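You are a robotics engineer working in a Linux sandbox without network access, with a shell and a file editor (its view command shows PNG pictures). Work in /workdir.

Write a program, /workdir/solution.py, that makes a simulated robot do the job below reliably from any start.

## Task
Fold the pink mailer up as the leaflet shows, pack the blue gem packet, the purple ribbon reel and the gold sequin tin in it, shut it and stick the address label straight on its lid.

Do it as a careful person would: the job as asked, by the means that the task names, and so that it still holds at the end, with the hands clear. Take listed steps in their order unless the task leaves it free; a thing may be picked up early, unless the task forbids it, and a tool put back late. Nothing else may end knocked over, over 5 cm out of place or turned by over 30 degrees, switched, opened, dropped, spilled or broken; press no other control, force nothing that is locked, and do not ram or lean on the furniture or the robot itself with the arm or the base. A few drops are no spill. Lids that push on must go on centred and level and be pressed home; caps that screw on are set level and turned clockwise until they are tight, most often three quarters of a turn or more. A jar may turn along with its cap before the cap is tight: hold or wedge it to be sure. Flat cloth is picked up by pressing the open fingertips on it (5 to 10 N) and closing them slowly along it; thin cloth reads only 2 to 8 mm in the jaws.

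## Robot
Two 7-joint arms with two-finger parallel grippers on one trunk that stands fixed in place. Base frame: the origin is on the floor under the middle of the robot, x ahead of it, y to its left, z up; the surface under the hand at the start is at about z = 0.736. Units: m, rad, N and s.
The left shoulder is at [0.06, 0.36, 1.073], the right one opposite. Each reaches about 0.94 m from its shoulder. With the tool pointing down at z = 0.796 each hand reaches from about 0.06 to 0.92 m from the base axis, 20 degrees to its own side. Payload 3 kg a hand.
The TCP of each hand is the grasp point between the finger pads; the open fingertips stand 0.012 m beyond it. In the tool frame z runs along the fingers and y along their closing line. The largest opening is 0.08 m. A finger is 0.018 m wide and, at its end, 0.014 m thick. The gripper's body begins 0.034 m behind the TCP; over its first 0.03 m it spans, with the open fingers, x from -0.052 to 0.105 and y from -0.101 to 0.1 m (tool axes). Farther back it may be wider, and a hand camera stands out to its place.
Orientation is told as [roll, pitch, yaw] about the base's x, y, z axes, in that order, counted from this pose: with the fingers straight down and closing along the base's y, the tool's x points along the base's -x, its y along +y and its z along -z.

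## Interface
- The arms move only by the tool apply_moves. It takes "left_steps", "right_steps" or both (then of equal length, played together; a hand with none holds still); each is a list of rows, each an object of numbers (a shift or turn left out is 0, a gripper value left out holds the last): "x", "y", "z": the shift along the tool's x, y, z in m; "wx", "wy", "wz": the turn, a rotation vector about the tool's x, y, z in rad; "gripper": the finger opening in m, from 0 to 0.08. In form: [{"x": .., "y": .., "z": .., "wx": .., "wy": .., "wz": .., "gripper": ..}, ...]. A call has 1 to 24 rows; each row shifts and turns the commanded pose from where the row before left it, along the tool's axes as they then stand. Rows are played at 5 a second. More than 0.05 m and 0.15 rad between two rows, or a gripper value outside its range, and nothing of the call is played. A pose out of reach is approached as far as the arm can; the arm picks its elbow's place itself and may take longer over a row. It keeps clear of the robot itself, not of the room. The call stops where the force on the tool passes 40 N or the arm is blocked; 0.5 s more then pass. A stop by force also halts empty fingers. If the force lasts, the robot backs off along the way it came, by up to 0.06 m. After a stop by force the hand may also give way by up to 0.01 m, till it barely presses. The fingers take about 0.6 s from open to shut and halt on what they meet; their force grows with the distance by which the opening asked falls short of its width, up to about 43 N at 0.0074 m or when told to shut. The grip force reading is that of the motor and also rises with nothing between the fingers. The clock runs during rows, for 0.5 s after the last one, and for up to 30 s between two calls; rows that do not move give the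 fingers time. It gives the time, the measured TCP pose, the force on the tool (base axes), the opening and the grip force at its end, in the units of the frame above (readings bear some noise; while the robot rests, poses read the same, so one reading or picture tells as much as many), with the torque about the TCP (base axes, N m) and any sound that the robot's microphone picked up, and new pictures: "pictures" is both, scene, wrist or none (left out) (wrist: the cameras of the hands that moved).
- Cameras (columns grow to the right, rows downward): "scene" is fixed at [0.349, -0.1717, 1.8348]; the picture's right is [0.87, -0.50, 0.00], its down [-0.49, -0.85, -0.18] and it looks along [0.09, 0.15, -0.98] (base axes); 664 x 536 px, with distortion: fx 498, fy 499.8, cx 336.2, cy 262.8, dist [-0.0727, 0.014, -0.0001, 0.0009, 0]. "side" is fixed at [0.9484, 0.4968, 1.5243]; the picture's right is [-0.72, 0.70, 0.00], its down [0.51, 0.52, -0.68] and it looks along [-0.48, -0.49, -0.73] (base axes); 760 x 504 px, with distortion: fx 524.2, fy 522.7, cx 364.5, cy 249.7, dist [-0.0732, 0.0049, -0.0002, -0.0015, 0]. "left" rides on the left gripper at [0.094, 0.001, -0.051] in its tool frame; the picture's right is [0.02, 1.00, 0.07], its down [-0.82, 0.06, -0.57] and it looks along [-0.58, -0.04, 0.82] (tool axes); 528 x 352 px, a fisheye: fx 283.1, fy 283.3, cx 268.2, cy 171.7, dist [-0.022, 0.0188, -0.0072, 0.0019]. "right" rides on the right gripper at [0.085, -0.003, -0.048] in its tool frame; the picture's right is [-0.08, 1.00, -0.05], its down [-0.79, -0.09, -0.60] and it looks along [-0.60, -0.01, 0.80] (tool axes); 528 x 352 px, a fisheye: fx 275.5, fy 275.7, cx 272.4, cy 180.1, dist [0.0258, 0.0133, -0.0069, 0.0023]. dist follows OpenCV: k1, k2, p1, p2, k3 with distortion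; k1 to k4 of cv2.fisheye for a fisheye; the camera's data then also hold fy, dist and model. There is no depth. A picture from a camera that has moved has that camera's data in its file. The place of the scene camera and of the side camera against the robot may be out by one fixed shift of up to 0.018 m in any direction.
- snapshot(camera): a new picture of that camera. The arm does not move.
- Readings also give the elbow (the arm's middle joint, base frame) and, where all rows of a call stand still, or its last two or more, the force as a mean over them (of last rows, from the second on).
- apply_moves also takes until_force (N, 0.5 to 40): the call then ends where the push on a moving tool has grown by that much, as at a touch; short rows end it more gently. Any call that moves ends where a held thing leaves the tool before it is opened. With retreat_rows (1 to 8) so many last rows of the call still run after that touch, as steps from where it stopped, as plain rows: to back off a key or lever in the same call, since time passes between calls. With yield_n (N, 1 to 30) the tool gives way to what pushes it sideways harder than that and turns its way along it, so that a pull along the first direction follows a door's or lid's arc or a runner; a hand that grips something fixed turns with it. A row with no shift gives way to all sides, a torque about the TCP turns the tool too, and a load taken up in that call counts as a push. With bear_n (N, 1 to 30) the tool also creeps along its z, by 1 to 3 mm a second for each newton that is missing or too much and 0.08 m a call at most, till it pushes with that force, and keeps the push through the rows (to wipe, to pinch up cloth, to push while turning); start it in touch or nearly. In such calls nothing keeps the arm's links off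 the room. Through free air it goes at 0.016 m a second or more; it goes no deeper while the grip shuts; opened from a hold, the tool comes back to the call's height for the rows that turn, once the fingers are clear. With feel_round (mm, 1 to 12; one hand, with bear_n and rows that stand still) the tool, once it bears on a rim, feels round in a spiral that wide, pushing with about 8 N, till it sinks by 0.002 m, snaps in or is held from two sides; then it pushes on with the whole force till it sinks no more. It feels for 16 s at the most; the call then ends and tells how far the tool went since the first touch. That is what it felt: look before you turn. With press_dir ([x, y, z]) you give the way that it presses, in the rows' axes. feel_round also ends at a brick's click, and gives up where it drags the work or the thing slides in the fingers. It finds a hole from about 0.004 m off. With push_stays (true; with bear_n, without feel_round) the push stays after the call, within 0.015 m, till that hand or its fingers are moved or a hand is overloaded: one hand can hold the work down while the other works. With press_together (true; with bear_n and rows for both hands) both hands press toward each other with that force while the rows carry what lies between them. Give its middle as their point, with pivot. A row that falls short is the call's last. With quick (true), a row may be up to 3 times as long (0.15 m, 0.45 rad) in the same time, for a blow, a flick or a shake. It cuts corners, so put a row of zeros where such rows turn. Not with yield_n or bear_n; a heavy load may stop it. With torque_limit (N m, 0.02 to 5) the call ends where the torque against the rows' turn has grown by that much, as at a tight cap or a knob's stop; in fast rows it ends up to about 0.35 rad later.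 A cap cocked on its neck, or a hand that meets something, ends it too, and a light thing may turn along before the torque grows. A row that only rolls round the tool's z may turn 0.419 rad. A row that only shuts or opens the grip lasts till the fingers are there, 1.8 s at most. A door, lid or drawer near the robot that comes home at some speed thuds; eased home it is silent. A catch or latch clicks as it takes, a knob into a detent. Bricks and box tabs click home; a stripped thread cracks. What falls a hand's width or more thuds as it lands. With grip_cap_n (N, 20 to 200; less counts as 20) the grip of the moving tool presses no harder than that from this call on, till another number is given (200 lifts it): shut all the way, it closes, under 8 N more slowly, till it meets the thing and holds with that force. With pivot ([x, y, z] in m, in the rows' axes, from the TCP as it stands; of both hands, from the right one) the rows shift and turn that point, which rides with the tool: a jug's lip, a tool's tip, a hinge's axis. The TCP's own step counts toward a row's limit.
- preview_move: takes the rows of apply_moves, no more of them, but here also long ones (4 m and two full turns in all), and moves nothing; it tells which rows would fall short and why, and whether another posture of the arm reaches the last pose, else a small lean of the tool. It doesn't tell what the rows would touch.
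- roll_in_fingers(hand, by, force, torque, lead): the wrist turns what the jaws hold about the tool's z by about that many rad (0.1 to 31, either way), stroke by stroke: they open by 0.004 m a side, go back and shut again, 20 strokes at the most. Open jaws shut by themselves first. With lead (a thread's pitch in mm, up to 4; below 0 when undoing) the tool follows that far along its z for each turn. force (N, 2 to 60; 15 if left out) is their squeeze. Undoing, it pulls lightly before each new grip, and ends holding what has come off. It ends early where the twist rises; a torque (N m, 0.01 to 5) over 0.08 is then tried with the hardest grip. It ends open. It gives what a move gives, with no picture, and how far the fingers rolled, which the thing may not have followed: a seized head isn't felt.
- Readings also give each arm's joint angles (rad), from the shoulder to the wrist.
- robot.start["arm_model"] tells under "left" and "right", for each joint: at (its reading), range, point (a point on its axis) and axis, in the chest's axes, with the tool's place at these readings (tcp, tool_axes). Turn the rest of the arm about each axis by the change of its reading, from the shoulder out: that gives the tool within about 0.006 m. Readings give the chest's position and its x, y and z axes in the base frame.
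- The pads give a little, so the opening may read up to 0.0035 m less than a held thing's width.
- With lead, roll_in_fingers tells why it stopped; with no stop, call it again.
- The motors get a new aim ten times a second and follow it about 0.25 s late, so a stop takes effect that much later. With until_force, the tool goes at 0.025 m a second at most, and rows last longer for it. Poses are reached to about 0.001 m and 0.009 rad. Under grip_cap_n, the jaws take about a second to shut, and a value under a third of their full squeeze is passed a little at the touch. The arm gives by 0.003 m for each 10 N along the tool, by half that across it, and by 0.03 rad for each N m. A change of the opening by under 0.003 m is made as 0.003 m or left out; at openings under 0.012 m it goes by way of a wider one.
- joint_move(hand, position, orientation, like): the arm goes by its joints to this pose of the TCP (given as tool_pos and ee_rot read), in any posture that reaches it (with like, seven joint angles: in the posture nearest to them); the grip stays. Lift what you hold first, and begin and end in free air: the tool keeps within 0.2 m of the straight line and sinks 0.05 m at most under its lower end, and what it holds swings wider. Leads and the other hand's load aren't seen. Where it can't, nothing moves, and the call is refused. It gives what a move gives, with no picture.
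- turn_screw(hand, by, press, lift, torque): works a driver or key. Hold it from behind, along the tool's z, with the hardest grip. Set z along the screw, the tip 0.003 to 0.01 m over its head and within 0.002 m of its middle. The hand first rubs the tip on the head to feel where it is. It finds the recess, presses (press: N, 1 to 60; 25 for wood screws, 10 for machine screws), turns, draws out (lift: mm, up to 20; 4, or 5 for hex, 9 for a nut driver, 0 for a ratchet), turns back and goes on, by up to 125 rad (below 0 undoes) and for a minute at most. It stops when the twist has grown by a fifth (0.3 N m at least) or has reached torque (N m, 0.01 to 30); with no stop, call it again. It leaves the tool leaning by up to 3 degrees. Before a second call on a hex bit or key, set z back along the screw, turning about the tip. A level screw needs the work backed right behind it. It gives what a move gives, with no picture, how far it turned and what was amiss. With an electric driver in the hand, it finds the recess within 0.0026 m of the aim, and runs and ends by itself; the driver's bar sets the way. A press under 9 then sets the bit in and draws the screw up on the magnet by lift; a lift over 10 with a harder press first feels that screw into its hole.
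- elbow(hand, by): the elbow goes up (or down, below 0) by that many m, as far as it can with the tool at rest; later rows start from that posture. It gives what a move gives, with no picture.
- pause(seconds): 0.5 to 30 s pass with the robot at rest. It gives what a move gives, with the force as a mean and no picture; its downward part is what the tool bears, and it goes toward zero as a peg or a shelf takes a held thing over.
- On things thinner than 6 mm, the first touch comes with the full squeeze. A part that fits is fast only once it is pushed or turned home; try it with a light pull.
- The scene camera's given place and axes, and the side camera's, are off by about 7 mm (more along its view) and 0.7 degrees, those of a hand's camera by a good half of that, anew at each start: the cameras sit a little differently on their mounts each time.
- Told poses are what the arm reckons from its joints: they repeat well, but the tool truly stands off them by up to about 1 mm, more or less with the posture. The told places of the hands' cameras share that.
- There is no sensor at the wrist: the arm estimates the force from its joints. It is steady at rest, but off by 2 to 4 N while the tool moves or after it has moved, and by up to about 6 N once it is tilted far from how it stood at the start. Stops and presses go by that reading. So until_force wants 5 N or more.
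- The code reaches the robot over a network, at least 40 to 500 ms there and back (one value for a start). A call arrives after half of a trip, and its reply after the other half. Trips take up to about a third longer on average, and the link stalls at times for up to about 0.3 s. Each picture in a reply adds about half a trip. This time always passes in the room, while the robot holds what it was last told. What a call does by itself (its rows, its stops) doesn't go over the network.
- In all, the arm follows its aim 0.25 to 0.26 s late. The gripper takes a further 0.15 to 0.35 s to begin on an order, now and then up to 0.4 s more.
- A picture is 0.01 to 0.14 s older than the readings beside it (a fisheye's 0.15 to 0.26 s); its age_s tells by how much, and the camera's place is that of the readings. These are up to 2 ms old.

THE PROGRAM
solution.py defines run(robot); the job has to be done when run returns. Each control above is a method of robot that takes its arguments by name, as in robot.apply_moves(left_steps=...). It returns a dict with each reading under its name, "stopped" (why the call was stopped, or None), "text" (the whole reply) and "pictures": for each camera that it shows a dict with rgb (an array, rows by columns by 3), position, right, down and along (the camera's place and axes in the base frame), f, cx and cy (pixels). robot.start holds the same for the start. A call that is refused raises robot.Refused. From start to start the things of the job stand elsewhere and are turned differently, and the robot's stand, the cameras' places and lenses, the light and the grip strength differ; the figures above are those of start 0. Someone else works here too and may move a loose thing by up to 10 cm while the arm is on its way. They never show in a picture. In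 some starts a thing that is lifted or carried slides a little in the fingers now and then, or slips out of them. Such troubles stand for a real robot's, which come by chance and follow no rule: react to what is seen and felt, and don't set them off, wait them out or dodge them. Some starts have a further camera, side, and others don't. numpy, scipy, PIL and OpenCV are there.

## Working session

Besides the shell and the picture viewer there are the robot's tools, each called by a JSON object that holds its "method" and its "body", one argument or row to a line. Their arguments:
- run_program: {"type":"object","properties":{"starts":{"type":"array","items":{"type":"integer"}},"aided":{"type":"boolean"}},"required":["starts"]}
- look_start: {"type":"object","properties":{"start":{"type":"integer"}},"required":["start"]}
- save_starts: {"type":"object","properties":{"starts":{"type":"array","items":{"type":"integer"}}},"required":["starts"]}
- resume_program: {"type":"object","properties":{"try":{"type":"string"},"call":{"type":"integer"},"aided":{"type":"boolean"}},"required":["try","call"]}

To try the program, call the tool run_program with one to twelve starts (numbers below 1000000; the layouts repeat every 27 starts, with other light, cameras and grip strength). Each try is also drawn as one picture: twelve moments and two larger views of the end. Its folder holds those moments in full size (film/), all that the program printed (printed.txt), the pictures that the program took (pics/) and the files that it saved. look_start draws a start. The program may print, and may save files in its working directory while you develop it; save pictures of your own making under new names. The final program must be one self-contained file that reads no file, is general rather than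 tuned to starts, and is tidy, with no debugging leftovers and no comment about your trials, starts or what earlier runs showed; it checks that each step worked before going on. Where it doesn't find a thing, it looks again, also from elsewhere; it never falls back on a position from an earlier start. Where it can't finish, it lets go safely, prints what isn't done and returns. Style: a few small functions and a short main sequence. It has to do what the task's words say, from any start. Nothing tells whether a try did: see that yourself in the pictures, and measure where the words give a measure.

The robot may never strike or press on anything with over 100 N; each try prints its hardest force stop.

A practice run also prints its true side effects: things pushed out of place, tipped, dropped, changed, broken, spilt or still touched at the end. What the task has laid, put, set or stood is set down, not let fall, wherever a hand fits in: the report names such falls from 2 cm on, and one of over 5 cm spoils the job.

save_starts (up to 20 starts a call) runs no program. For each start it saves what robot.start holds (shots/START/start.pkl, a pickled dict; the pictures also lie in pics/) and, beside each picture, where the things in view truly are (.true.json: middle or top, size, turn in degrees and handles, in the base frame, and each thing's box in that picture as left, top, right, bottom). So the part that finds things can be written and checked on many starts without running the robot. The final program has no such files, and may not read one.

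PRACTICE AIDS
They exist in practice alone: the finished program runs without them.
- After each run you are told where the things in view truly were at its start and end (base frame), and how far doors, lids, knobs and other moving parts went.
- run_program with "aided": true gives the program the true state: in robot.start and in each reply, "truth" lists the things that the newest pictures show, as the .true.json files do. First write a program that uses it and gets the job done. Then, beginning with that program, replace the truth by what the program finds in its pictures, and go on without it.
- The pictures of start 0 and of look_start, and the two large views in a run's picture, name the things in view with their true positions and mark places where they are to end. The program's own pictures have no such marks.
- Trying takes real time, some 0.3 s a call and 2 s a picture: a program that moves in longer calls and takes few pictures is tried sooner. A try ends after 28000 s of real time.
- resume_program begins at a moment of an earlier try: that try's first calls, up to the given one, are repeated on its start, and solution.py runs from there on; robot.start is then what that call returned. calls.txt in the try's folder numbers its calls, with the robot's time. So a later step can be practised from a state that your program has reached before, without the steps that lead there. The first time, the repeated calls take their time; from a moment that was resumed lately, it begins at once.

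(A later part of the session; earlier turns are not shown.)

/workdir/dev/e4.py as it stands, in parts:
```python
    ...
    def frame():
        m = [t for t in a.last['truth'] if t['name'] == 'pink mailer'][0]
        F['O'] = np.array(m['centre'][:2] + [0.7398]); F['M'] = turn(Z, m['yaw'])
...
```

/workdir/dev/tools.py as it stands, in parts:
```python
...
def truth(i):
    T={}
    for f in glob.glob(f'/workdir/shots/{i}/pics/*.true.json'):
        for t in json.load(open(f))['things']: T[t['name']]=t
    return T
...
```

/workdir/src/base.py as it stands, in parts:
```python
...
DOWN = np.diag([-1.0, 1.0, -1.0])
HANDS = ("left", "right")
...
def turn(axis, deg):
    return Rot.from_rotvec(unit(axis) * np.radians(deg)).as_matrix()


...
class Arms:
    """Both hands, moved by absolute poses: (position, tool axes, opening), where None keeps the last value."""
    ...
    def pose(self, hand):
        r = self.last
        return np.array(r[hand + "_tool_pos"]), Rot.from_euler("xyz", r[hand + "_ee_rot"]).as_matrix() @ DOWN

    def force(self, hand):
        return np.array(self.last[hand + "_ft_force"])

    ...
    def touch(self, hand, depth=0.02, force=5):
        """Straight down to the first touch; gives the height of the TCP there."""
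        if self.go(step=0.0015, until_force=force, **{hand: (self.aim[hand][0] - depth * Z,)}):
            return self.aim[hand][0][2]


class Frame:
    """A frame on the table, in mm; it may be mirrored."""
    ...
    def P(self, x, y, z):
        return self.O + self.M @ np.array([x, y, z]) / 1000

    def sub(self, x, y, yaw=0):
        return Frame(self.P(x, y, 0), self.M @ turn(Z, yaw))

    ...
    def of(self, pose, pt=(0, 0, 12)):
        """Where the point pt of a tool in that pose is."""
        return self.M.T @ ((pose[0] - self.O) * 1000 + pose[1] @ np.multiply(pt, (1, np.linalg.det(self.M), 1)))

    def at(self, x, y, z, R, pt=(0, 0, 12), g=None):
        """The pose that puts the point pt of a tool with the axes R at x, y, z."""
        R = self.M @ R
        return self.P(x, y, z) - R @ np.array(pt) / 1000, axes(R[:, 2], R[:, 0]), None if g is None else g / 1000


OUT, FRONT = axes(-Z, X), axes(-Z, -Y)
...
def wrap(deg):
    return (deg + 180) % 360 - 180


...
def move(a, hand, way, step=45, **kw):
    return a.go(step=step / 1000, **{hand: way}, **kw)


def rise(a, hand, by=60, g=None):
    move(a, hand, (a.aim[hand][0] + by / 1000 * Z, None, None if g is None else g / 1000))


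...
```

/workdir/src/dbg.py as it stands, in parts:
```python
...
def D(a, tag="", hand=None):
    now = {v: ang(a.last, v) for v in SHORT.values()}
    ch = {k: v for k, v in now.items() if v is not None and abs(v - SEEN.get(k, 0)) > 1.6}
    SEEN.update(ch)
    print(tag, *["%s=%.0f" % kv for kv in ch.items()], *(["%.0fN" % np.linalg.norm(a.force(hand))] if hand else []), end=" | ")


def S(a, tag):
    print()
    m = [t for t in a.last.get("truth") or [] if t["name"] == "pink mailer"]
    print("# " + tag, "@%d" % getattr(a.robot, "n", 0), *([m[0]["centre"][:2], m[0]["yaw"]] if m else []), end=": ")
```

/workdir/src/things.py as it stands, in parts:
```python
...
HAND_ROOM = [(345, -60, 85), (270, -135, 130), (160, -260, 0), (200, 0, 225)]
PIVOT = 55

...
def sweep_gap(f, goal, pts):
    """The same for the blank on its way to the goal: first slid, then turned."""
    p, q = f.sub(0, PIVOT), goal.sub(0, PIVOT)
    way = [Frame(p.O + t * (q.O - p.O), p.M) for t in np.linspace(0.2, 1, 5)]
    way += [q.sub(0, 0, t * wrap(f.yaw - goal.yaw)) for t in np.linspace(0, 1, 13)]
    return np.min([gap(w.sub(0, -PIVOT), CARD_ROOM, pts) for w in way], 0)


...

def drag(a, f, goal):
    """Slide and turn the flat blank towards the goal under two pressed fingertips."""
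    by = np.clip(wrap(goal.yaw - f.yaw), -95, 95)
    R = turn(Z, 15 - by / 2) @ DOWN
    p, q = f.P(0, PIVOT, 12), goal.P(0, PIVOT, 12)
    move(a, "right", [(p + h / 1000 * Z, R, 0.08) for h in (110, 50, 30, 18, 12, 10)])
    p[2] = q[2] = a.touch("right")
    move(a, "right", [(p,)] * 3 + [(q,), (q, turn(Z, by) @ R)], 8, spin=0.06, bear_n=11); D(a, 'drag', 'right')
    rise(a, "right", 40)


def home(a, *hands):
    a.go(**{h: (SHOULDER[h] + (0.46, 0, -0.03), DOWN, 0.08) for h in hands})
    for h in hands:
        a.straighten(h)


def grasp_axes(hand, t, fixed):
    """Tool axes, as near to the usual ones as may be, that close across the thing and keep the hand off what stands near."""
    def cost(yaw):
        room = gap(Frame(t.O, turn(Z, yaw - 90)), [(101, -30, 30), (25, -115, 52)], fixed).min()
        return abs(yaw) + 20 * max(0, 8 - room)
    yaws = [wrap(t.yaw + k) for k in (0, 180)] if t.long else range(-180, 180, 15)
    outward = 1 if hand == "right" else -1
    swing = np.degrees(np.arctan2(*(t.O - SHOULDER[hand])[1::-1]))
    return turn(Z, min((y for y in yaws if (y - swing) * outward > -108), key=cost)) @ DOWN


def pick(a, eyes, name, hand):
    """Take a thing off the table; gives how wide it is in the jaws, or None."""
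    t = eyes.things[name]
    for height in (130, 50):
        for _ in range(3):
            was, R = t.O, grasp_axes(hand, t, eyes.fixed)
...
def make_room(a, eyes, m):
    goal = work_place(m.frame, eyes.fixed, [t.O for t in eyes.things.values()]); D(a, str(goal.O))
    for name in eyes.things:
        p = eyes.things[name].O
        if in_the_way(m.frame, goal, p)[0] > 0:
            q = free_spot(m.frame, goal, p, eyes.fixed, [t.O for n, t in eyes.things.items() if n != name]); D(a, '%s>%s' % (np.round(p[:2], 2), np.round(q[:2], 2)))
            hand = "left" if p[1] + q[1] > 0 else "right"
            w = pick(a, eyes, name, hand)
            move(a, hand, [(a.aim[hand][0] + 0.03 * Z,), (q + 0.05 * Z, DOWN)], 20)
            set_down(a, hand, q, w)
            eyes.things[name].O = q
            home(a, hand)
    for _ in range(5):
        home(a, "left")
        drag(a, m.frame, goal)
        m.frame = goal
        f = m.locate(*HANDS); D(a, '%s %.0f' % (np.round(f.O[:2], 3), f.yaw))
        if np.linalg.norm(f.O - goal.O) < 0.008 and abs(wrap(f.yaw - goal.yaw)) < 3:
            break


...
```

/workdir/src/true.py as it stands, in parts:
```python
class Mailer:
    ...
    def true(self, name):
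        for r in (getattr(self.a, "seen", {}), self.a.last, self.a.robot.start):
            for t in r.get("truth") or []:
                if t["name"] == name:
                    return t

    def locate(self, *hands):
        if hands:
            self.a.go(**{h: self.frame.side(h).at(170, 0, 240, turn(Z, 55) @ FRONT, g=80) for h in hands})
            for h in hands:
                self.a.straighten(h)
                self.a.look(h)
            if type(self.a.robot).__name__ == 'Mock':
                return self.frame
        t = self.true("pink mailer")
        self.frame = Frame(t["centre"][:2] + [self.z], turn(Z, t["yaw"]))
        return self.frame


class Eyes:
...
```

```bash
cd /workdir && ./mk base fold things true dbg t1 && cat dev/tools.py && cat dev/box.py && cat dev/mock.py
```

```text
import sys,pickle,json,glob,os
sys.path.insert(0,'/workdir/dev')
from lib import *
def start(i): return pickle.load(open(f'/workdir/shots/{i}/start.pkl','rb'))
def truth(i):
    T={}
    for f in glob.glob(f'/workdir/shots/{i}/pics/*.true.json'):
        for t in json.load(open(f))['things']: T[t['name']]=t
    return T
def loadcam(png):
    c=json.load(open(png[:-4]+'.json'))
    for k in ('position','right','down','along','dist'): c[k]=np.array(c[k])
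    c['rgb']=cv2.imread(png)[:,:,::-1].copy()
    return c
def topdown(cam,z,x0=0.1,x1=1.1,y0=-0.75,y1=0.65,res=0.002):
    xs=np.arange(x1,x0,-res); ys=np.arange(y1,y0,-res)
    P=np.stack([*np.meshgrid(xs,ys,indexing='ij'),np.full((len(xs),len(ys)),z)],-1)
    uv=project(cam,P).astype(np.float32)
    return cv2.remap(cam['rgb'],uv[...,0],uv[...,1],cv2.INTER_LINEAR)[:,:,::-1].copy()
def rect(cam,o,ex,ey,xr,yr,res,grid=0.01):
    xs=np.arange(xr[0],xr[1],res); ys=np.arange(yr[1],yr[0],-res)
    P=np.array(o)+xs[None,:,None]*np.array(ex)+ys[:,None,None]*np.array(ey)
    uv=project(cam,P).astype(np.float32)
    im=cv2.remap(cam['rgb'],uv[...,0],uv[...,1],cv2.INTER_CUBIC)[:,:,::-1].copy()
    if grid:
        ov=im.copy()
        for x in np.arange(np.ceil(xr[0]/grid),xr[1]/grid)*grid:
            c=int(round((x-xr[0])/res)); cv2.line(ov,(c,0),(c,9999),(255,255,0),1); 
        for y in np.arange(np.ceil(yr[0]/grid),yr[1]/grid)*grid:
            r=int(round((yr[1]-y)/res)); cv2.line(ov,(0,r),(9999,r),(255,255,0),1)
        im=cv2.addWeighted(im,.8,ov,.2,0)
        for x in np.arange(np.ceil(xr[0]/grid/2),xr[1]/grid/2)*grid*2: cv2.putText(im,'%d'%round(x*1000),(int((x-xr[0])/res)-10,12),0,0.35,(0,255,255),1)
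        for y in np.arange(np.ceil(yr[0]/grid/2),yr[1]/grid/2)*grid*2: cv2.putText(im,'%d'%round(y*1000),(0,int((yr[1]-y)/res)+4),0,0.35,(0,255,255),1)
    return im
"""Point cloud of the mailer (mm, mailer frame) at given hinge angles, and distances to the hand."""
import numpy as np, cv2
from scipy.spatial.transform import Rotation as Rot
def rc(x0,x1,y0,y1): return [(x0,y0),(x1,y0),(x1,y1),(x0,y1)]
EAR=[(85,54.5),(132,54.5),(132,97),(108,110),(85,111)]
WING=[(77,116),(90,118),(103,125),(118,140),(129,163),(130,186),(77,205)]
PAN={'base':(None,None,None,rc(-88.2,88.2,-51.5,51.5)),'F':('base',(0,-51.5),(-1,0),rc(-85,85,-112,-51.5)),'B':('base',(0,51.5),(1,0),rc(-85,85,51.5,112.7)),
 'lid':('B',(0,112.7),(1,0),rc(-77,77,112.7,212.2)),'tuck':('lid',(0,212.2),(1,0),rc(-74,74,212.2,266))}
for s,l,L in((1,'r','R'),(-1,'l','L')):
    m=lambda P,t=1:[(s*x,t*y) for x,y in P]
    PAN.update({l+'fe':('F',(85*s,0),(0,-s),m(EAR,-1)),l+'be':('B',(85*s,0),(0,-s),m(EAR)),l+'w':('lid',(77*s,0),(0,-s),m(WING)),
     L+'o':('base',(88.2*s,0),(0,-s),m(rc(88.2,149.2,-51.5,51.5))),L+'t':(L+'o',(149.2*s,0),(0,-s),m(rc(149.2,156,-48,48))),L+'i':(L+'t',(156*s,0),(0,-s),m([(156,-48),(216,-46),(216,46),(156,48)]))})
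def fill(P,s=6):
    P=np.array(P,np.float32); out=[a+(b-a)*t for a,b in zip(P,np.roll(P,-1,0)) for t in np.arange(0,1,s/np.linalg.norm(b-a))]
    out+=[(x,y) for x in np.arange(P[:,0].min(),P[:,0].max(),2*s) for y in np.arange(P[:,1].min(),P[:,1].max(),2*s) if cv2.pointPolygonTest(P,(float(x),float(y)),False)>0]
    return np.c_[np.array(out),np.full(len(out),1.5)]
PTS={k:fill(v[3]) for k,v in PAN.items()}
def place(k,P,A):
    while PAN[k][0]:
        par,o,ax,_=PAN[k]; o=np.r_[o,1.5]; P=(P-o)@Rot.from_rotvec(np.r_[ax,0]*np.radians(A.get(k,0))).as_matrix().T+o; k=par
    return P
def boxcloud(A,zmin=5):
    C=[(k,place(k,P,A)) for k,P in PTS.items()]; C=[(k,P[P[:,2]>zmin]) for k,P in C]
    return np.vstack([P for k,P in C]+[[[0,0,-500]]]),[k for k,P in C for _ in P]+['-']
BODY=[((-30,30),(-101,101),(-100,-34)),((-52,-30),(-20,20),(-86,-46)),((30,115),(-25,25),(-85,-50)),((-45,45),(-45,45),(-250,-100))]
def handdist(C,p,R,g=None):
    """distance (mm) of cloud to the hand body (and fingers if g given); p,R in the cloud's frame"""
    Q=(C-p)@R; B=BODY+([((-9,9),(g/2,g/2+14),(-34,12)),((-9,9),(-g/2-14,-g/2),(-34,12))] if g is not None else [])
    D=[]
    for b in B:
        b=np.array(b); q=np.maximum(b[:,0]-Q,Q-b[:,1]); D.append(np.linalg.norm(np.maximum(q,0),axis=1)+np.minimum(q.max(1),0))
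    D=np.array(D); i,j=np.unravel_index(D.argmin(),D.shape); return D[i,j]-1.5,i,j
"""usage: mock.py start [x y yaw]: dry run of solution.py; prints per call clearance problems."""
import sys,importlib.util,copy
sys.path.insert(0,'/workdir/dev')
from tools import *
from arm import *
class Mock:
    class Refused(Exception): pass
    def __init__(s,i,pose=None,verbose=False):
        s.start=start(i); T=truth(i); s.v=verbose
        if pose: T['pink mailer']['centre'][:2]=pose[:2]; T['pink mailer']['yaw']=pose[2]
        for j in range(27):
            for k,t in truth(j).items():
                if 'now' in t: T.setdefault(k,t)
        s.truth=s.start['truth']=sorted(T.values(),key=lambda t:t['name']!='pink mailer'); s.z=T['pink mailer']['foot_top_z'][0]
        s.Q={h:np.array(s.start[h+'_joint angles']) for h in HANDS}; s.G={h:.08 for h in HANDS}; s.t=0; s.n=0
        s.P={h:(np.array(s.start[h+'_tool_pos']),Rot.from_euler('xyz',s.start[h+'_ee_rot']).as_matrix()@DOWN) for h in HANDS}
        s.tag='';s.rec={}
    def reply(s,stopped=None):
        r=dict(stopped=stopped,text='time: ',time=s.t,truth=s.truth,pictures=s.start['pictures']); s.n+=1
        for h in HANDS:
            r.update({h+'_tool_pos':s.P[h][0].tolist(),h+'_ee_rot':Rot.from_matrix(s.P[h][1]@DOWN.T).as_euler('xyz').tolist(),h+'_ft_force':[0,0,0],h+'_gripper_width':max(s.G[h],.002),h+'_joint angles':s.Q[h].tolist(),h+'_gripper_force':0})
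        return r
    def note(s,err):
        d,pair,zmin,ymin,xmax=gap(s.Q,s.G); o=s.rec.setdefault(s.tag,[(9,),(9,),9,9,0,(0,)])
        s.rec[s.tag]=[min(o[0],(d,pair,s.n+1)),min(o[1],margin(s.Q)+(s.n+1,)),min(o[2],zmin-s.z),min(o[3],ymin),max(o[4],xmax-s.truth[0]['centre'][0]),max(o[5],(round(float(err),3),s.n+1))]
    def apply_moves(s,**kw):
        sim=simulate(s.Q,s.G,kw,dict(s.P))
        for k,(Q,G,err,P) in enumerate(sim):
            big=max(abs(Q[h]-s.Q[h]).max() for h in HANDS)>.03
            s.Q,s.G,s.P=Q,G,P; s.t+=.2
            if big or k==len(sim)-1: s.note(err)
            if 'until_force' in kw and abs((sim[-1][3][[h for h in HANDS if kw.get(h+'_steps')][0]][0]-sim[0][3][[h for h in HANDS if kw.get(h+'_steps')][0]][0])[2])<.002:
                if k==3: s.note(err); return s.reply('touch')
            elif 'until_force' in kw:
                h=[h for h in HANDS if kw.get(h+'_steps')][0]
                if (fingerpts(G[h])[:,:3]@P[h][1].T+P[h][0])[:,2].min()<s.z+.001: s.note(err); return s.reply('touch')
        if os.environ.get('SHOW')==s.tag: print(s.n+1,*[(h[0],np.round(s.Q[h],2).tolist()) for h in HANDS if h+'_steps' in kw],'err %.0f'%(1000*max(x[2] for x in sim)))
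        return s.reply()
    def joint_move(s,hand,position,orientation,like=None):
        s.P[hand]=np.array(position),Rot.from_euler('xyz',orientation).as_matrix()@DOWN
        s.Q[hand],e=ik(hand,like,*s.P[hand],it=60,like=np.array(like)); s.note(e); return s.reply()
    def pause(s,seconds): s.t+=seconds; return s.reply()
    def snapshot(s,camera): return s.reply()
    def report(s):
        if os.environ.get('BRIEF'):
            print(sys.argv[1:],[(k,round(float(v[3]),2)) for k,v in s.rec.items() if v[3]<-.505],*['%s:%s%s%s;'%(k,' gap%.0f%s'%(d[0]*1000,d[1]) if d[0]<.006 else '',' %.2f%s'%m[:2] if m[0]<.1 else '',' SHORT%.0f@%d'%(e[0]*1000,e[1]) if e[0]>.002 else '') for k,(d,m,z,y,x,e) in s.rec.items() if d[0]<.006 or m[0]<.1 or e[0]>.002]); return
        for k,(d,m,z,y,x,e) in s.rec.items():
            print('%-12s gap %4.0f %s@%d joint %s low %3.0f ymin %.2f leaflet %.2f%s'%(k,d[0]*1000,d[1],d[2],m,z*1000,y,x,' SHORT %s'%(e,) if e[0]>.002 else ''))
if __name__=='__main__':
    sp=importlib.util.spec_from_file_location('sol','/workdir/solution.py'); m=importlib.util.module_from_spec(sp); sp.loader.exec_module(m)
    r=Mock(int(sys.argv[1]),[float(v) for v in sys.argv[2:5]])
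    m.print=lambda *a,**k: setattr(r,'tag',a[0][2:14]) if a and str(a[0]).startswith('# ') else (r.tag=='room' and '[' in str(a[:1]) and print(a[0],end=' '))
    try: m.run(r)
    finally: r.report()
```

{"method": "run_program", "body": {
  "starts": [15],
  "aided": true
}}

```text
start 15: the program ran to its end; ended at 52 s after 29 calls; force stops 1, the hardest at 40 N; side effects: the hand isn't clear of kit box; picture: runs/064_start15/film.png
truly, at the start (base frame, m): pink mailer middle [0.526, -0.018, 0.74], turned -92.0 degrees; blue gem packet middle [0.582, 0.26, 0.748], turned -102.0 degrees; pink mailer inside top [0.53, -0.018, 0.742], turned -92.0 degrees; purple ribbon reel middle [0.324, 0.202, 0.747], turned 98.0 degrees; gold sequin tin middle [0.605, -0.264, 0.746], turned -97.0 degrees; address label middle [0.654, -0.375, 0.814], turned -94.0 degrees; label feeder middle [0.702, -0.379, 0.776], turned -94.0 degrees; pink mailer left inner wall middle [0.532, 0.168, 0.74], turned to -0.0 degrees (shut 90.0, open 0.0); pink mailer left wall top middle [0.531, 0.135, 0.74], turned to -0.0 degrees (shut 90.0, open 0.0); pink mailer left outer wall middle [0.53, 0.101, 0.74], turned to -0.0 degrees (shut 90.0, open 0.0); pink mailer right inner wall middle [0.521, -0.204, 0.74], turned to -0.0 degrees (shut 90.0, open 0.0); pink mailer left back ear middle [0.61, 0.087, 0.74], turned to 0.0 degrees (shut 90.0, open 0.0); pink mailer left front ear middle [0.449, 0.092, 0.74], turned to -0.0 degrees (shut 90.0, open 0.0); pink mailer right wall top middle [0.522, -0.171, 0.74], turned to -0.0 degrees (shut 90.0, open 0.0); pink mailer right back ear middle [0.604, -0.128, 0.74], turned to 0.0 degrees (shut 90.0, open 0.0); pink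 mailer right outer wall middle [0.523, -0.137, 0.74], turned to -0.0 degrees (shut 90.0, open 0.0)
truly, at the end (base frame, m): pink mailer middle [0.539, 0.007, 0.74], turned -92.0 degrees; blue gem packet middle [0.581, 0.38, 0.748], turned 180.0 degrees; pink mailer inside top [0.543, 0.006, 0.742], turned -92.0 degrees; purple ribbon reel middle [0.324, 0.202, 0.747], turned 98.0 degrees; gold sequin tin middle [0.605, -0.264, 0.746], turned -97.0 degrees; address label middle [0.654, -0.375, 0.814], turned -94.0 degrees; pink mailer back wall middle [0.621, 0.004, 0.74], turned to -0.0 degrees (shut 90.0, open 0.0); pink mailer left back ear middle [0.623, 0.111, 0.74], turned to 0.0 degrees (shut 90.0, open 0.0); pink mailer lid middle [0.701, 0.001, 0.74], turned to 0.0 degrees (shut 90.0, open 0.0); pink mailer left outer wall middle [0.543, 0.125, 0.74], turned to 0.0 degrees (shut 90.0, open 0.0); pink mailer right back ear middle [0.616, -0.104, 0.74], turned to 0.1 degrees (shut 90.0, open 0.0); pink mailer left lid wing middle [0.705, 0.1, 0.74], turned to 0.1 degrees (shut 90.0, open 0.0); pink mailer front wall middle [0.457, 0.009, 0.74], turned to 0.0 degrees (shut 90.0, open 0.0); pink mailer left wall top middle [0.544, 0.159, 0.74], turned to 0.0 degrees (shut 90.0, open 0.0); pink mailer right outer wall middle [0.535, -0.112, 0.74], turned to 0.0 degrees (shut 90.0, open 0.0); pink mailer right lid wing middle [0.698, -0.098, 0.74], turned to 0.0 degrees (shut 90.0, open 0.0)
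truly, parts that move: pink mailer left inner wall turns from 90 (shut) to 0 (open) degrees: -0 at the start, -0 to -0 on the way, -0 at the end; pink mailer left wall top turns from 90 (shut) to 0 (open) degrees: -0 at the start, -0 to -0 on the way, 0 at the end; pink mailer left outer wall turns from 90 (shut) to 0 (open) degrees: -0 at the start, -0 to -0 on the way, 0 at the end; pink mailer right inner wall turns from 90 (shut) to 0 (open) degrees: -0 at the start, -0 to -0 on the way, -0 at the end; pink mailer left back ear turns from 90 (shut) to 0 (open) degrees: 0 at the start, 0 to 0 on the way, 0 at the end; pink mailer left front ear turns from 90 (shut) to 0 (open) degrees: -0 at the start, -0 to -0 on the way, -0 at the end; pink mailer right wall top turns from 90 (shut) to 0 (open) degrees: -0 at the start, -0 to -0 on the way, -0 at the end; pink mailer right back ear turns from 90 (shut) to 0 (open) degrees: 0 at the start, 0 to 0.1 on the way, 0.1 at the end

# room @11 [0.526, -0.018] -92.0: [0.55   0.045  0.7393] | [0.58 0.26]>[0.58 0.38] | gem packet w43.7/45.0 17N | down4.1 | [! stopped in row 11 (right hand): the force on the tool passed its limit at 40 N (the readings are from after th]
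```

```bash
cd /workdir && cat dev/lg.py && python dev/lg.py 064 25 30
```

```text
"""lg.py run a b : calls a..b of a run in the mailer frame"""
import sys,glob; sys.path.insert(0,'/workdir/dev')
from arm import *
from lib import *
exec(open('/workdir/dev/dbg.py').read())
L=load(glob.glob('/workdir/runs/%s*/log.txt'%sys.argv[1])[0]); m=None
for i,(n,kw,r) in enumerate(L):
    m=([t for t in r.get('truth') or [] if t['name']=='pink mailer']+[m])[0]
    if i==0: z=m['foot_top_z'][0]+.0003
    if not int(sys.argv[2])<=i<=int(sys.argv[3]) or 'left_tool_pos' not in r: continue
    M=turn(Z,m['yaw']); O=np.array(m['centre'][:2]+[z]); s=''
    for h in HANDS:
        if h+'_steps' in kw or len(sys.argv)>4:
            R=Rot.from_euler('xyz',r[h+'_ee_rot']).as_matrix()@DOWN
            s+=' %s(%.0f %.0f %.1f)F(%.0f %.0f %.0f)g%.0f'%(h[0],*(M.T@(r[h+'_tool_pos']+R[:,2]*.012-O)*1000),*(M.T@r[h+'_ft_force']),r[h+'_gripper_width']*1000)
    g=gap({h:np.array(r[h+'_joint angles']) for h in HANDS},{h:r[h+'_gripper_width'] for h in HANDS})
    print(i,'%.0fs'%r['time'],s,'gap%.0f'%(g[0]*1000) if g[0]<.03 else '',tr(r).split('M')[0],'M%.0f,%.0f,%.0f'%(O[0]*1000,O[1]*1000,m['yaw']),note(r)[:50])
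25 42s     M526,-18,-92 
26 43s  l(-377 -19 291.1)F(-1 -1 -0)g80    M526,-18,-92 
27 47s  r(-0 55 9.9)F(-2 1 -0)g80    M526,-18,-92 
28 49s  r(-0 56 3.4)F(-2 -1 0)g80    M526,-18,-92 
29 52s  r(-19 57 3.3)F(-1 1 2)g80    M539,7,-92 stopped in row 11 (right hand): the force on the t
```

View /workdir/runs/064_start15/film.png

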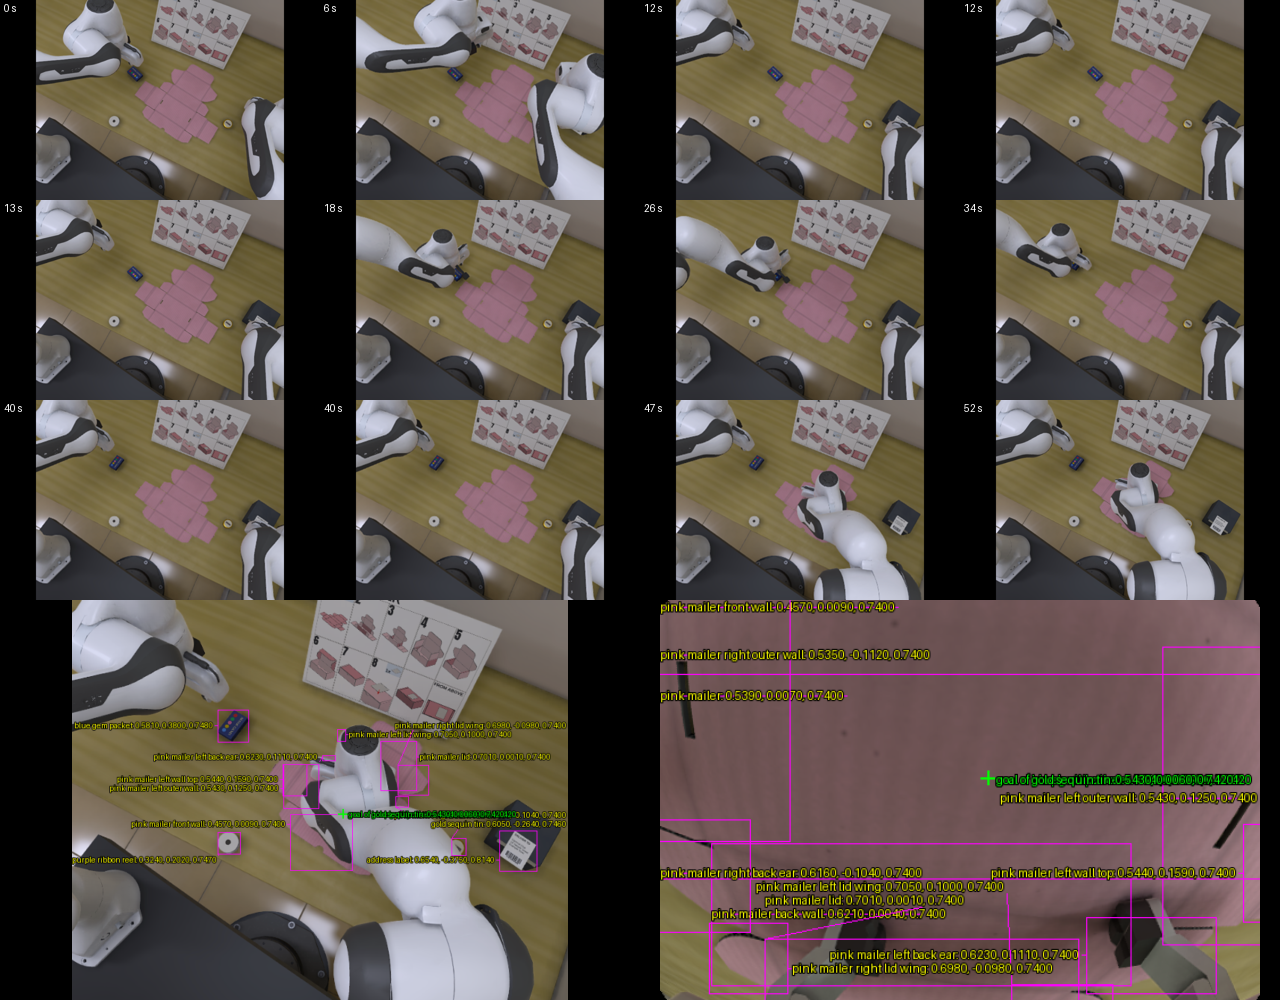

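```bash
cd /workdir && cat > src/e1.py <<'EOF'

STRICT = False
def run(robot):
    a = Arms(robot); m = Mailer(a); f = m.locate()
    def rep(tag, f0, hands, p0):
        a.seen = {}; f = m.locate()
        print(tag, np.round(f0.M.T @ (f.O - f0.O) * 1000)[:2], wrap(f.yaw - f0.yaw).round(), *['F%s' % np.round(a.force(h)) for h in hands], end=' | ')
    home(a, 'left')
    for c in (1.5, 3):
        f = m.locate()
        move(a, "right", [f.at(0, 0, h, FRONT, g=80) for h in (50, 30, 18, 12, 10)])
        z = a.touch('right'); p = a.aim['right'][0] - c / 1000 * Z; R = a.aim['right'][1]
        move(a, 'right', [(p,)] * 3, pushing=True)
        print('\nc', c, end=': ')
        for tag, way, st in (('fast40', (p - .04 * Y,), 8), ('slow-40', (p,), 3), ('rot30', (p, turn(Z, 30) @ R), 8), ('rot-30', (p, R), 8)):
            f0 = m.locate(); move(a, 'right', way, st, spin=.06, pushing=True); rep(tag, f0, ['right'], None)
        rise(a, 'right', 40)
    for name, pts, dz in (('fric1.5', {'right': (120, 0), 'left': (-120, 0)}, -1.5), ('fric3', {'right': (120, 0), 'left': (-120, 0)}, -3), ('cage', {'right': (132 + 16, -52 - 11), 'left': (-132 - 16, 52 + 11)}, 1.5)):
        f = m.locate()
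        a.go(**{h: [f.at(*pts[h], z, FRONT, g=0) for z in (80, 50, 30, 18, 12, 10)] for h in HANDS})
        zs = {}
        for h in HANDS:
            a.touch(h); zs[h] = f.of(a.pose(h))[2] + dz
        print('\n' + name, {h: round(z, 1) for h, z in zs.items()}, end=': ')
        def go(fs):
            a.go(pushing=True, **{h: [(g.at(*pts[h], zs[h], FRONT)[0],) for g in fs] for h in HANDS})
        go([f] * 3)
        T = np.linspace(0, 1, 6)[1:]; U = np.linspace(0, 1, 14)[1:]
        for tag, fs in (('fast40', [f.sub(0, -40 * t) for t in T]), ('slow-40', [f.sub(0, -40 * (1 - t)) for t in U]), ('rot-25', [f.sub(0, 0, -25 * t) for t in U]), ('rot25', [f.sub(0, 0, -25 * (1 - t)) for t in T])):
            f0 = m.locate(); go(fs); rep(tag, f0, HANDS, None)
        a.go(**{h: (a.aim[h][0] + .05 * Z,) for h in HANDS})
EOF
./mk base fold things true dbg e1
```

```text
(no output)
```

{"method": "run_program", "body": {
  "starts": [15],
  "aided": true
}}

```text
start 15: the program ran to its end; ended at 96 s after 44 calls; force stops 1, the hardest at 40 N; side effects: kit box right front ear is still touched; kit box left back ear is still touched; picture: runs/065_start15/film.png
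truly, at the start (base frame, m): pink mailer middle [0.526, -0.018, 0.74], turned -92.0 degrees; blue gem packet middle [0.582, 0.26, 0.748], turned -102.0 degrees; pink mailer inside top [0.53, -0.018, 0.742], turned -92.0 degrees; purple ribbon reel middle [0.324, 0.202, 0.747], turned 98.0 degrees; gold sequin tin middle [0.605, -0.264, 0.746], turned -97.0 degrees; address label middle [0.654, -0.375, 0.814], turned -94.0 degrees; label feeder middle [0.702, -0.379, 0.776], turned -94.0 degrees; pink mailer left inner wall middle [0.532, 0.168, 0.74], turned to -0.0 degrees (shut 90.0, open 0.0); pink mailer left wall top middle [0.531, 0.135, 0.74], turned to -0.0 degrees (shut 90.0, open 0.0); pink mailer left outer wall middle [0.53, 0.101, 0.74], turned to -0.0 degrees (shut 90.0, open 0.0); pink mailer right inner wall middle [0.521, -0.204, 0.74], turned to -0.0 degrees (shut 90.0, open 0.0); pink mailer left back ear middle [0.61, 0.087, 0.74], turned to 0.0 degrees (shut 90.0, open 0.0); pink mailer left front ear middle [0.449, 0.092, 0.74], turned to -0.0 degrees (shut 90.0, open 0.0); pink mailer right wall top middle [0.522, -0.171, 0.74], turned to -0.0 degrees (shut 90.0, open 0.0); pink mailer right back ear middle [0.604, -0.128, 0.74], turned to 0.0 degrees (shut 90.0, open 0.0); pink mailer right outer wall middle [0.523, -0.137, 0.74], turned to -0.0 degrees (shut 90.0, open 0.0)
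truly, at the end (base frame, m): pink mailer middle [0.514, -0.019, 0.784], turned -96.0 degrees; blue gem packet middle [0.582, 0.26, 0.748], turned -102.0 degrees; pink mailer inside top [0.518, -0.02, 0.785], turned -96.0 degrees; purple ribbon reel middle [0.324, 0.202, 0.747], turned 98.0 degrees; gold sequin tin middle [0.605, -0.264, 0.746], turned -97.0 degrees; address label middle [0.654, -0.375, 0.814], turned -94.0 degrees; pink mailer left back ear middle [0.605, 0.079, 0.785], turned to 7.5 degrees (shut 90.0, open 0.0); pink mailer right front ear middle [0.424, -0.118, 0.789], turned to 8.9 degrees (shut 90.0, open 0.0); pink mailer right wall top middle [0.498, -0.171, 0.771], turned to 0.2 degrees (shut 90.0, open 0.0); pink mailer left wall top middle [0.53, 0.132, 0.797], turned to 0.1 degrees (shut 90.0, open 0.0); pink mailer right outer wall middle [0.501, -0.137, 0.774], turned to -0.0 degrees (shut 90.0, open 0.0); pink mailer left outer wall middle [0.526, 0.099, 0.794], turned to -0.0 degrees (shut 90.0, open 0.0); pink mailer left inner wall middle [0.533, 0.165, 0.799], turned to -0.0 degrees (shut 90.0, open 0.0); pink mailer right inner wall middle [0.495, -0.203, 0.768], turned to 0.0 degrees (shut 90.0, open 0.0); pink mailer left lid wing middle [0.685, 0.064, 0.77], turned to 0.0 degrees (shut 90.0, open 0.0); pink mailer front wall middle [0.433, -0.012, 0.795], turned to 0.0 degrees (shut 90.0, open 0.0)
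truly, parts that move: pink mailer left inner wall turns from 90 (shut) to 0 (open) degrees: -0 at the start, -0 to -0 on the way, -0 at the end; pink mailer left wall top turns from 90 (shut) to 0 (open) degrees: -0 at the start, -0 to 0.1 on the way, 0.1 at the end; pink mailer left outer wall turns from 90 (shut) to 0 (open) degrees: -0 at the start, -0 to -0 on the way, -0 at the end; pink mailer right inner wall turns from 90 (shut) to 0 (open) degrees: -0 at the start, -0 to -0 on the way, 0 at the end; pink mailer left back ear turns from 90 (shut) to 0 (open) degrees: 0 at the start, 0 to 7.5 on the way, 7.5 at the end; pink mailer left front ear turns from 90 (shut) to 0 (open) degrees: -0 at the start, -0 to -0 on the way, 0 at the end; pink mailer right wall top turns from 90 (shut) to 0 (open) degrees: -0 at the start, -0 to 0.2 on the way, 0.2 at the end; pink mailer right back ear turns from 90 (shut) to 0 (open) degrees: 0 at the start, 0 to 0.1 on the way, 0.1 at the end

c 1.5: fast40 [18.  1.] 2.0 F[-2.  4.  6.] | slow-40 [-17.   1.] -1.0 F[-1. -1.  7.] | rot30 [ 0. -2.] 4.0 F[-0.  3.  6.] | rot-30 [ 2. -5.] -3.0 F[1. 2. 7.] | 
c 3: fast40 [20.  1.] 1.0 F[-2.  3.  6.] | slow-40 [-19.   1.] 0.0 F[ 0. -2.  8.] | rot30 [-0. -1.] 5.0 F[-2.  2. 10.] | rot-30 [ 2. -4.] -3.0 F[-0.  0.  7.] | 
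fric1.5 {'left': np.float64(1.2), 'right': np.float64(1.8)}: fast40 [  0. -29.] -1.0 F[2. 2. 4.] F[-0.  1.  4.] | slow-40 [-1. 33.] 2.0 F[-3. -0.  4.] F[-4. -1.  6.] | rot-25 [ -4. -13.] -13.0 F[-3.  1.  5.] F[-0. -2.  3.] | rot25 [1. 7.] 11.0 F[ 1. -0.  2.] F[-5.  1.  5.] | 
fric3 {'left': np.float64(-0.2), 'right': np.float64(0.1)}: fast40 [ -0. -34.] -1.0 F[4. 1. 7.] F[2. 1. 5.] | slow-40 [ 1. 37.] 0.0 F[-7.  1.  9.] F[-2.  1. 10.] | rot-25 [0. 0.] -19.0 F[-7.  1. 10.] F[ 1. -0.  6.] | [! stopped in row 5 (right hand): the force on the tool passed its limit at 40 N (the readings are from after the] rot25 [-3. -2.] 10.0 F[-6.  4. 14.] F[-3.  1.  8.] | 
cage {'left': np.float64(1.3), 'right': np.float64(1.6)}: fast40 [ -0. -34.] 2.0 F[ 1.  1. -0.] F[-1. -1.  2.] | slow-40 [ 1. 29.] 0.0 F[-2.  2.  1.] F[-2. -0.  0.] | rot-25 [-0.  4.] -27.0 F[0. 2. 0.] F[-4. -1.  0.] | rot25 [ 2. -1.] 27.0 F[ 3.  3. -0.] F[-4. -5.  0.] |
```

```bash
cd /workdir
python - <<'EOF'
import re
s=open('src/things.py').read()
a=s.index('def drag('); b=s.index('def home(')
s=s[:a]+'''def drag(a, f, goal):
    """Slide and turn the flat blank towards the goal, caged between fingers in two opposite notches."""
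    def finger(hand, g, slack, z):
        side = 1 if hand == "right" else -1
        half = abs(g.M.T @ DOWN) @ (9, 14, 0)
        return g.P(*(side * np.sign(notch) * (np.abs(notch) + half[:2] + slack)), z + 12), DOWN, 0

    def both(way):
        a.go(pushing=True, **{h: [finger(h, g, slack, floor[h] + z) for g, slack, z in way] for h in HANDS})

    def bearing(notch):
        return wrap(f.yaw + np.degrees(np.arctan2(notch[1], notch[0])) + 90)

    def reach(notch):
        return np.clip(bearing(notch) + wrap(goal.yaw - f.yaw), -SWING, SWING) - bearing(notch)
    notches = [n for n in ((132, 52), (132, -52), (-132, 52), (-132, -52)) if abs(bearing(n)) < SWING + 4]
    notch = max(notches, key=lambda n: abs(reach(n)) - 0.01 * abs(bearing(n)))
    floor = dict.fromkeys(HANDS, 0)
    both([(f, -40, z) for z in (130, 60, 30, 18, 12, 10)])
    for h in HANDS:
        a.touch(h)
        floor[h] = f.of(a.pose(h))[2] - 2
    both([(f, -40, 10), (f, 12, 10), (f, 12, 5), (f, 12, 2)] + [(f, slack, 0) for slack in (12, 12, 8, 4, 1)])
    p, q = f.sub(0, PIVOT), goal.sub(0, PIVOT)
    way = [Frame(p.O + t * (q.O - p.O), p.M) for t in np.linspace(0, 1, 2 + int(np.linalg.norm(q.O - p.O) / 0.008))]
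    way += [way[-1].sub(0, 0, t) for t in np.linspace(0, reach(notch), 2 + int(abs(reach(notch)) / 2.5))]
    way = [g.sub(0, -PIVOT) for g in way]
    both([(g, 1, 0) for g in way]); D(a, 'drag%.0f+%.0f' % (bearing(notch), reach(notch)), 'right')
    both([(way[-1], slack, z) for slack, z in ((1, 0), (6, 0), (12, 0), (12, 0), (12, 20), (12, 130))])
    return way[-1]


'''+s[b:]
s=s.replace("PIVOT = 55","PIVOT, SWING = 55, 70")
s=s.replace('''        home(a, "left")
        drag(a, m.frame, goal)
        m.frame = goal
''','''        m.frame = drag(a, m.frame, goal)
''')
s=s.replace("CARD_ROOM, pts) for w in way]","CARD_ROOM + [(170, -90, 90)], pts) for w in way]")
open('src/things.py','w').write(s)
s=open('src/true.py').read()
s=s.replace("self.a.go(**{h: self.frame.side(h).at(170","self.a.go(**{h: Frame(self.frame.O, turn(Z, -90)).side(h).at(170")
open('src/true.py','w').write(s)
EOF
cat > src/t2.py <<'EOF'


def run(robot):
    a = Arms(robot); m = Mailer(a); eyes = Eyes(a, m)
    S(a, 'room'); make_room(a, eyes, m)
EOF
./mk base fold things true dbg t2; seq 0 26 | BRIEF=1 xargs -P2 -n1 python dev/mock.py 2>&1 | sed 's/np.float64//g' | cut -c1-260
```

```text
[0.49   0.045  0.7373] [0.4  0.31]>[0.41 0.38] [0.49  0.045] -90 ['0'] []
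[0.5    0.03   0.7443] [0.56 0.31]>[0.56 0.36] [0.38 0.16]>[0.42 0.36] [0.5  0.03] -90 ['1'] []
[0.47   0.105  0.7383] [0.39 0.31]>[0.41 0.44] [0.55 0.39]>[0.55 0.44] [0.47  0.105] -90 ['3'] [] room: 0.09l4;
[0.45   0.045  0.7453] [0.56 0.22]>[0.63 0.33] [0.52 0.12]>[0.69 0.3 ] [0.504 0.1  ] -178 [0.45  0.045] -90 ['2'] [('', -0.54)] room: gap-14(6, 5) SHORT10@47;
[0.51   0.09   0.7403] [0.46 0.38]>[0.47 0.42] [0.43 0.3 ]>[0.53 0.42] [0.51 0.09] -90 ['4'] []
[0.5    0.045  0.7493] [0.49 0.29]>[0.5  0.38] [0.6 0.2]>[0.71 0.26] [0.5   0.045] -90 ['5'] []
[0.5    0.045  0.7433] [0.64 0.3 ]>[0.67 0.34] [0.5   0.045] -90 ['6'] []
[0.52   0.03   0.7393] [0.7  0.18]>[0.72 0.27] [0.48 0.23]>[0.5  0.36] [0.52 0.03] -90 ['7'] []
[0.56   0.03   0.7313] [0.47 0.19]>[0.5  0.37] [ 0.79 -0.19]>[ 0.77 -0.24] [0.51 0.26]>[0.57 0.36] [0.56 0.03] -90 ['8'] []
[0.56   0.09   0.7343] [0.58 0.23]>[0.59 0.42] [0.48 0.35]>[0.49 0.42] [ 0.49 -0.17]>[ 0.5  -0.24] [0.56 0.09] -90 ['9'] []
[0.48   0.06   0.7353] [0.46 0.3 ]>[0.48 0.39] [0.534 0.005] -2 [0.48 0.06] -90 ['10'] [] room: gap-15(6, 5);
[0.42   0.06   0.7423] [0.53 0.22]>[0.6  0.33] [0.42 0.14]>[0.45 0.39] [0.42 0.06] -90 ['11'] [] room: 0.07l4;
[0.52   0.105  0.7363] [0.44 0.29]>[0.47 0.44] [0.55 0.23]>[0.7  0.37] [0.52  0.105] -90 ['12'] []
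[0.52   0.045  0.7473] [0.51 0.18]>[0.55 0.38] [0.62 0.22]>[0.71 0.29] [0.52  0.045] -90 ['13'] []
[0.53   0.045  0.7433] [0.68 0.08]>[0.74 0.26] [0.52 0.2 ]>[0.55 0.38] [0.53  0.045] -90 ['14'] []
[0.55   0.045  0.7393] [0.58 0.26]>[0.58 0.38] [0.55  0.045] -90 ['15'] []
[0.46   0.045  0.7483] [0.42 0.17]>[0.45 0.38] [0.53 0.14]>[0.67 0.26] [0.46  0.045] -90 ['16'] []
[0.52   0.12   0.7423] [0.39 0.33]>[0.41 0.45] [ 0.47 -0.22]>[ 0.48 -0.24] [0.64 0.25]>[0.73 0.34] [0.52 0.12] -90 ['17'] [] room: 0.09l4;
[0.47   0.075  0.7393] [0.44 0.28]>[0.46 0.41] [0.58 0.13]>[0.69 0.27] [0.47  0.075] -90 ['18'] []
[0.49   0.045  0.7333] [0.54 0.35]>[0.54 0.38] [0.38 0.31]>[0.39 0.38] [0.49  0.045] -90 ['19'] [] room: 0.07l4;
[0.47   0.075  0.7403] [0.6 0.2]>[0.68 0.29] [0.4  0.26]>[0.42 0.41] [0.47  0.075] -90 ['20'] []
[0.5    0.09   0.7493] [0.5  0.33]>[0.52 0.42] [0.39 0.18]>[0.43 0.42] [0.554 0.145] -178 [0.5  0.09] -90 ['21'] []
[0.46   0.045  0.7493] [0.42 0.11]>[0.47 0.39] [0.51 0.29]>[0.53 0.38] [0.514 0.1  ] -178 [0.46  0.045] -90 ['22'] []
[0.5    0.075  0.7483] [0.68 0.34]>[0.7  0.37] [0.54 0.38]>[0.54 0.41] [0.5   0.075] -90 ['23'] []
[0.47   0.045  0.7483] [0.44 0.13]>[0.48 0.38] [0.46 0.24]>[0.55 0.38] [0.47  0.045] -90 ['24'] []
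[0.55   0.03   0.7423] [0.69 0.15]>[0.69 0.35] [0.55 0.03] -90 ['25'] [] room: gap-11(6, 5);
[0.5    0.045  0.7453] [0.58 0.21]>[0.68 0.3 ] [0.35 0.03]>[ 0.41 -0.3 ] [0.5   0.045] -90 ['26'] []
```

```bash
cd /workdir && cat dev/arm.py | head -80; python - <<'EOF'
import sys; sys.path.insert(0,'dev')
from tools import *
print([(i,int(truth(i)['pink mailer']['yaw'])) for i in range(27)])
EOF
```

```text
import numpy as np
from scipy.spatial.transform import Rotation as Rot
from scipy.spatial.distance import cdist
DH=[(0,.333,0),(0,0,-np.pi/2),(0,.316,np.pi/2),(.0825,0,np.pi/2),(-.0825,.384,-np.pi/2),(0,0,np.pi/2),(.088,0,np.pi/2)]
RNG=np.array([[-2.862,2.862],[-1.728,1.728],[-2.862,2.862],[.105,3.037],[-2.862,2.862],[-.576,3.124],[-3.648,2.077]])
def rng(h):
    r=RNG.copy()
    return r
def sgn(h):
    s=1 if h=='right' else -1
    return np.array([s,1,s,-1,s,-1,s])
def frames(h,q,tcp=.0998):
    T=np.eye(4); T[:3,3]=[.06,.36 if h=='left' else -.36,.74]; out=[T]
    for (a,d,al),t in zip(DH,sgn(h)*q+[0,0,0,0,0,np.pi,np.pi/4]):
        ca,sa,c,s=np.cos(al),np.sin(al),np.cos(t),np.sin(t)
        T=T@np.array([[c,-s,0,a],[s*ca,c*ca,-sa,-d*sa],[s*sa,c*sa,ca,d*ca],[0,0,0,1]]); out.append(T)
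    c=np.sqrt(.5)
    out.append(T@np.array([[c,c,0,0],[-c,c,0,0],[0,0,1,.107+tcp],[0,0,0,1]])@np.diag([-1,-1,1,1]))
    return out
def jac(h,F):
    z=np.array([T[:3,2] for T in F[1:8]])*sgn(h)[:,None]; o=np.array([T[:3,3] for T in F[1:8]])
    return np.vstack([np.cross(z,F[8][:3,3]-o).T,z.T])
def ik(h,q,p,R,it=4,like=None):
    q=np.array(q,float); r=rng(h)
    for _ in range(it):
        F=frames(h,q); e=np.r_[p-F[8][:3,3],Rot.from_matrix(R@F[8][:3,:3].T).as_rotvec()]
        J=jac(h,F); P=J.T@np.linalg.inv(J@J.T+1e-5*np.eye(6)); d=P@e
        if like is not None: d=d+.3*(np.eye(7)-P@J)@(like-q)
        q=np.clip(q+d*min(1,.4/max(abs(d).max(),1e-9)),r[:,0],r[:,1])
    return q,np.linalg.norm(e*[1,1,1,.2,.2,.2])
def boxpts(x,y,z,s=.016):
    g=[np.linspace(a,b,max(2,int((b-a)/s)+2)) for a,b in (x,y,z)]
    P=np.stack(np.meshgrid(*g,indexing='ij'),-1).reshape(-1,3)
    on=np.any([(P[:,i]==g[i][0])|(P[:,i]==g[i][-1]) for i in range(3)],0)
    return np.c_[P[on],np.zeros(on.sum())]
SPH={1:[(0,-.08,0,.055),(0,-.03,0,.06),(0,0,-.12,.065),(0,0,-.2,.07),(0,0,-.28,.09)],2:[(0,0,.03,.06),(0,0,.08,.058),(0,-.12,0,.06),(0,-.17,0,.06)],
 3:[(0,0,-.06,.058),(0,0,-.1,.06),(.0825,.06,0,.055),(.0825,.02,0,.055)],4:[(0,0,.02,.055),(0,0,.06,.055),(-.0825,.095,0,.058),(-.0825,.06,0,.058)],
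 5:[(0,.04,0,.052),(0,.082,0,.05),(0,0,-.22,.058),(0,.04,-.18,.05),(0,.075,-.14,.035),(0,.085,-.11,.033),(0,.09,-.08,.033),(0,.092,-.05,.036)],
 6:[(0,0,.009,.052),(.045,0,0,.048),(.088,.04,0,.048),(.088,0,0,.048),(.088,-.025,0,.047)],7:[(0,0,.075,.046),(.03,.03,.082,.028),(.045,.045,.085,.024)]}
HANDP=np.vstack([boxpts((-.03,.03),(-.101,.101),(-.1,-.034)),boxpts((-.052,-.03),(-.02,.02),(-.086,-.046)),boxpts((.03,.115),(-.025,.025),(-.085,-.045))])
def fingerpts(g):
    return np.array([(x,s*(g/2+y),z,0) for s in(1,-1) for x in(-.009,.009) for y,z in((0,.012),(.014,.012),(.014,-.004),(0,-.01),(.02,-.02))])
def cloud(h,q,g):
    F=frames(h,q); P=[];N=[]
    for k,s in list(SPH.items())+[(8,HANDP),(9,fingerpts(g))]:
        s=np.array(s); T=F[min(k,8)]; P.append(np.c_[s[:,:3]@T[:3,:3].T+T[:3,3],s[:,3]]); N+=[k]*len(s)
    return np.vstack(P),np.array(N)
def gap(Q,G):
    (A,na),(B,nb)=cloud('left',Q['left'],G['left']),cloud('right',Q['right'],G['right'])
    D=cdist(A[:,:3],B[:,:3])-A[:,3:]-B[:,3]; i,j=np.unravel_index(D.argmin(),D.shape)
    C=np.vstack([A,B]); n=np.r_[na,nb]; m=(n>2)&(n<9)
    return D[i,j],(int(na[i]),int(nb[j])),(C[m,2]-C[m,3]).min(),(B[:,1]-B[:,3]).min(),(C[:,0]+C[:,3]*1.06-.36*(C[:,2]-.74))[C[:,2]-C[:,3]<1.02].max()
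def simulate(Q,G,kw,poses=None):
    """Joint states along the rows of a call."""
    Q=dict(Q);G=dict(G);out=[]
    P=poses or {h:(lambda T:(T[:3,3],T[:3,:3]))(frames(h,Q[h])[8]) for h in Q}
    hs=[h for h in Q if kw.get(h+'_steps')]
    for i in range(len(kw[hs[0]+'_steps'])):
        err=0
        for h in hs:
            r=kw[h+'_steps'][i];p,R=P[h]
            P[h]=p+R@[r.get(k,0) for k in 'xyz'],R@Rot.from_rotvec([r.get('w'+k,0) for k in 'xyz']).as_matrix()
            Q[h],e=ik(h,Q[h],*P[h],it=3); G[h]=r.get('gripper',G[h]); err=max(err,e)
        out.append((dict(Q),dict(G),err,dict(P)))
    return out
def margin(Q):
    return min((round(float(m),2),h[0]+str(i+1)) for h in Q for i,m in enumerate(np.minimum(Q[h]-rng(h)[:,0],rng(h)[:,1]-Q[h])))
def load(f):
    import json
    return [json.loads(l) for l in open(f)]
[(0, -55), (1, -125), (2, 161), (3, -123), (4, -90), (5, -72), (6, -159), (7, -103), (8, -111), (9, -32), (10, 63), (11, -133), (12, -48), (13, -87), (14, -70), (15, -92), (16, -98), (17, -88), (18, -94), (19, -57), (20, -84), (21, 106), (22, 93), (23, -37), (24, -131), (25, -25), (26, -70)]
```

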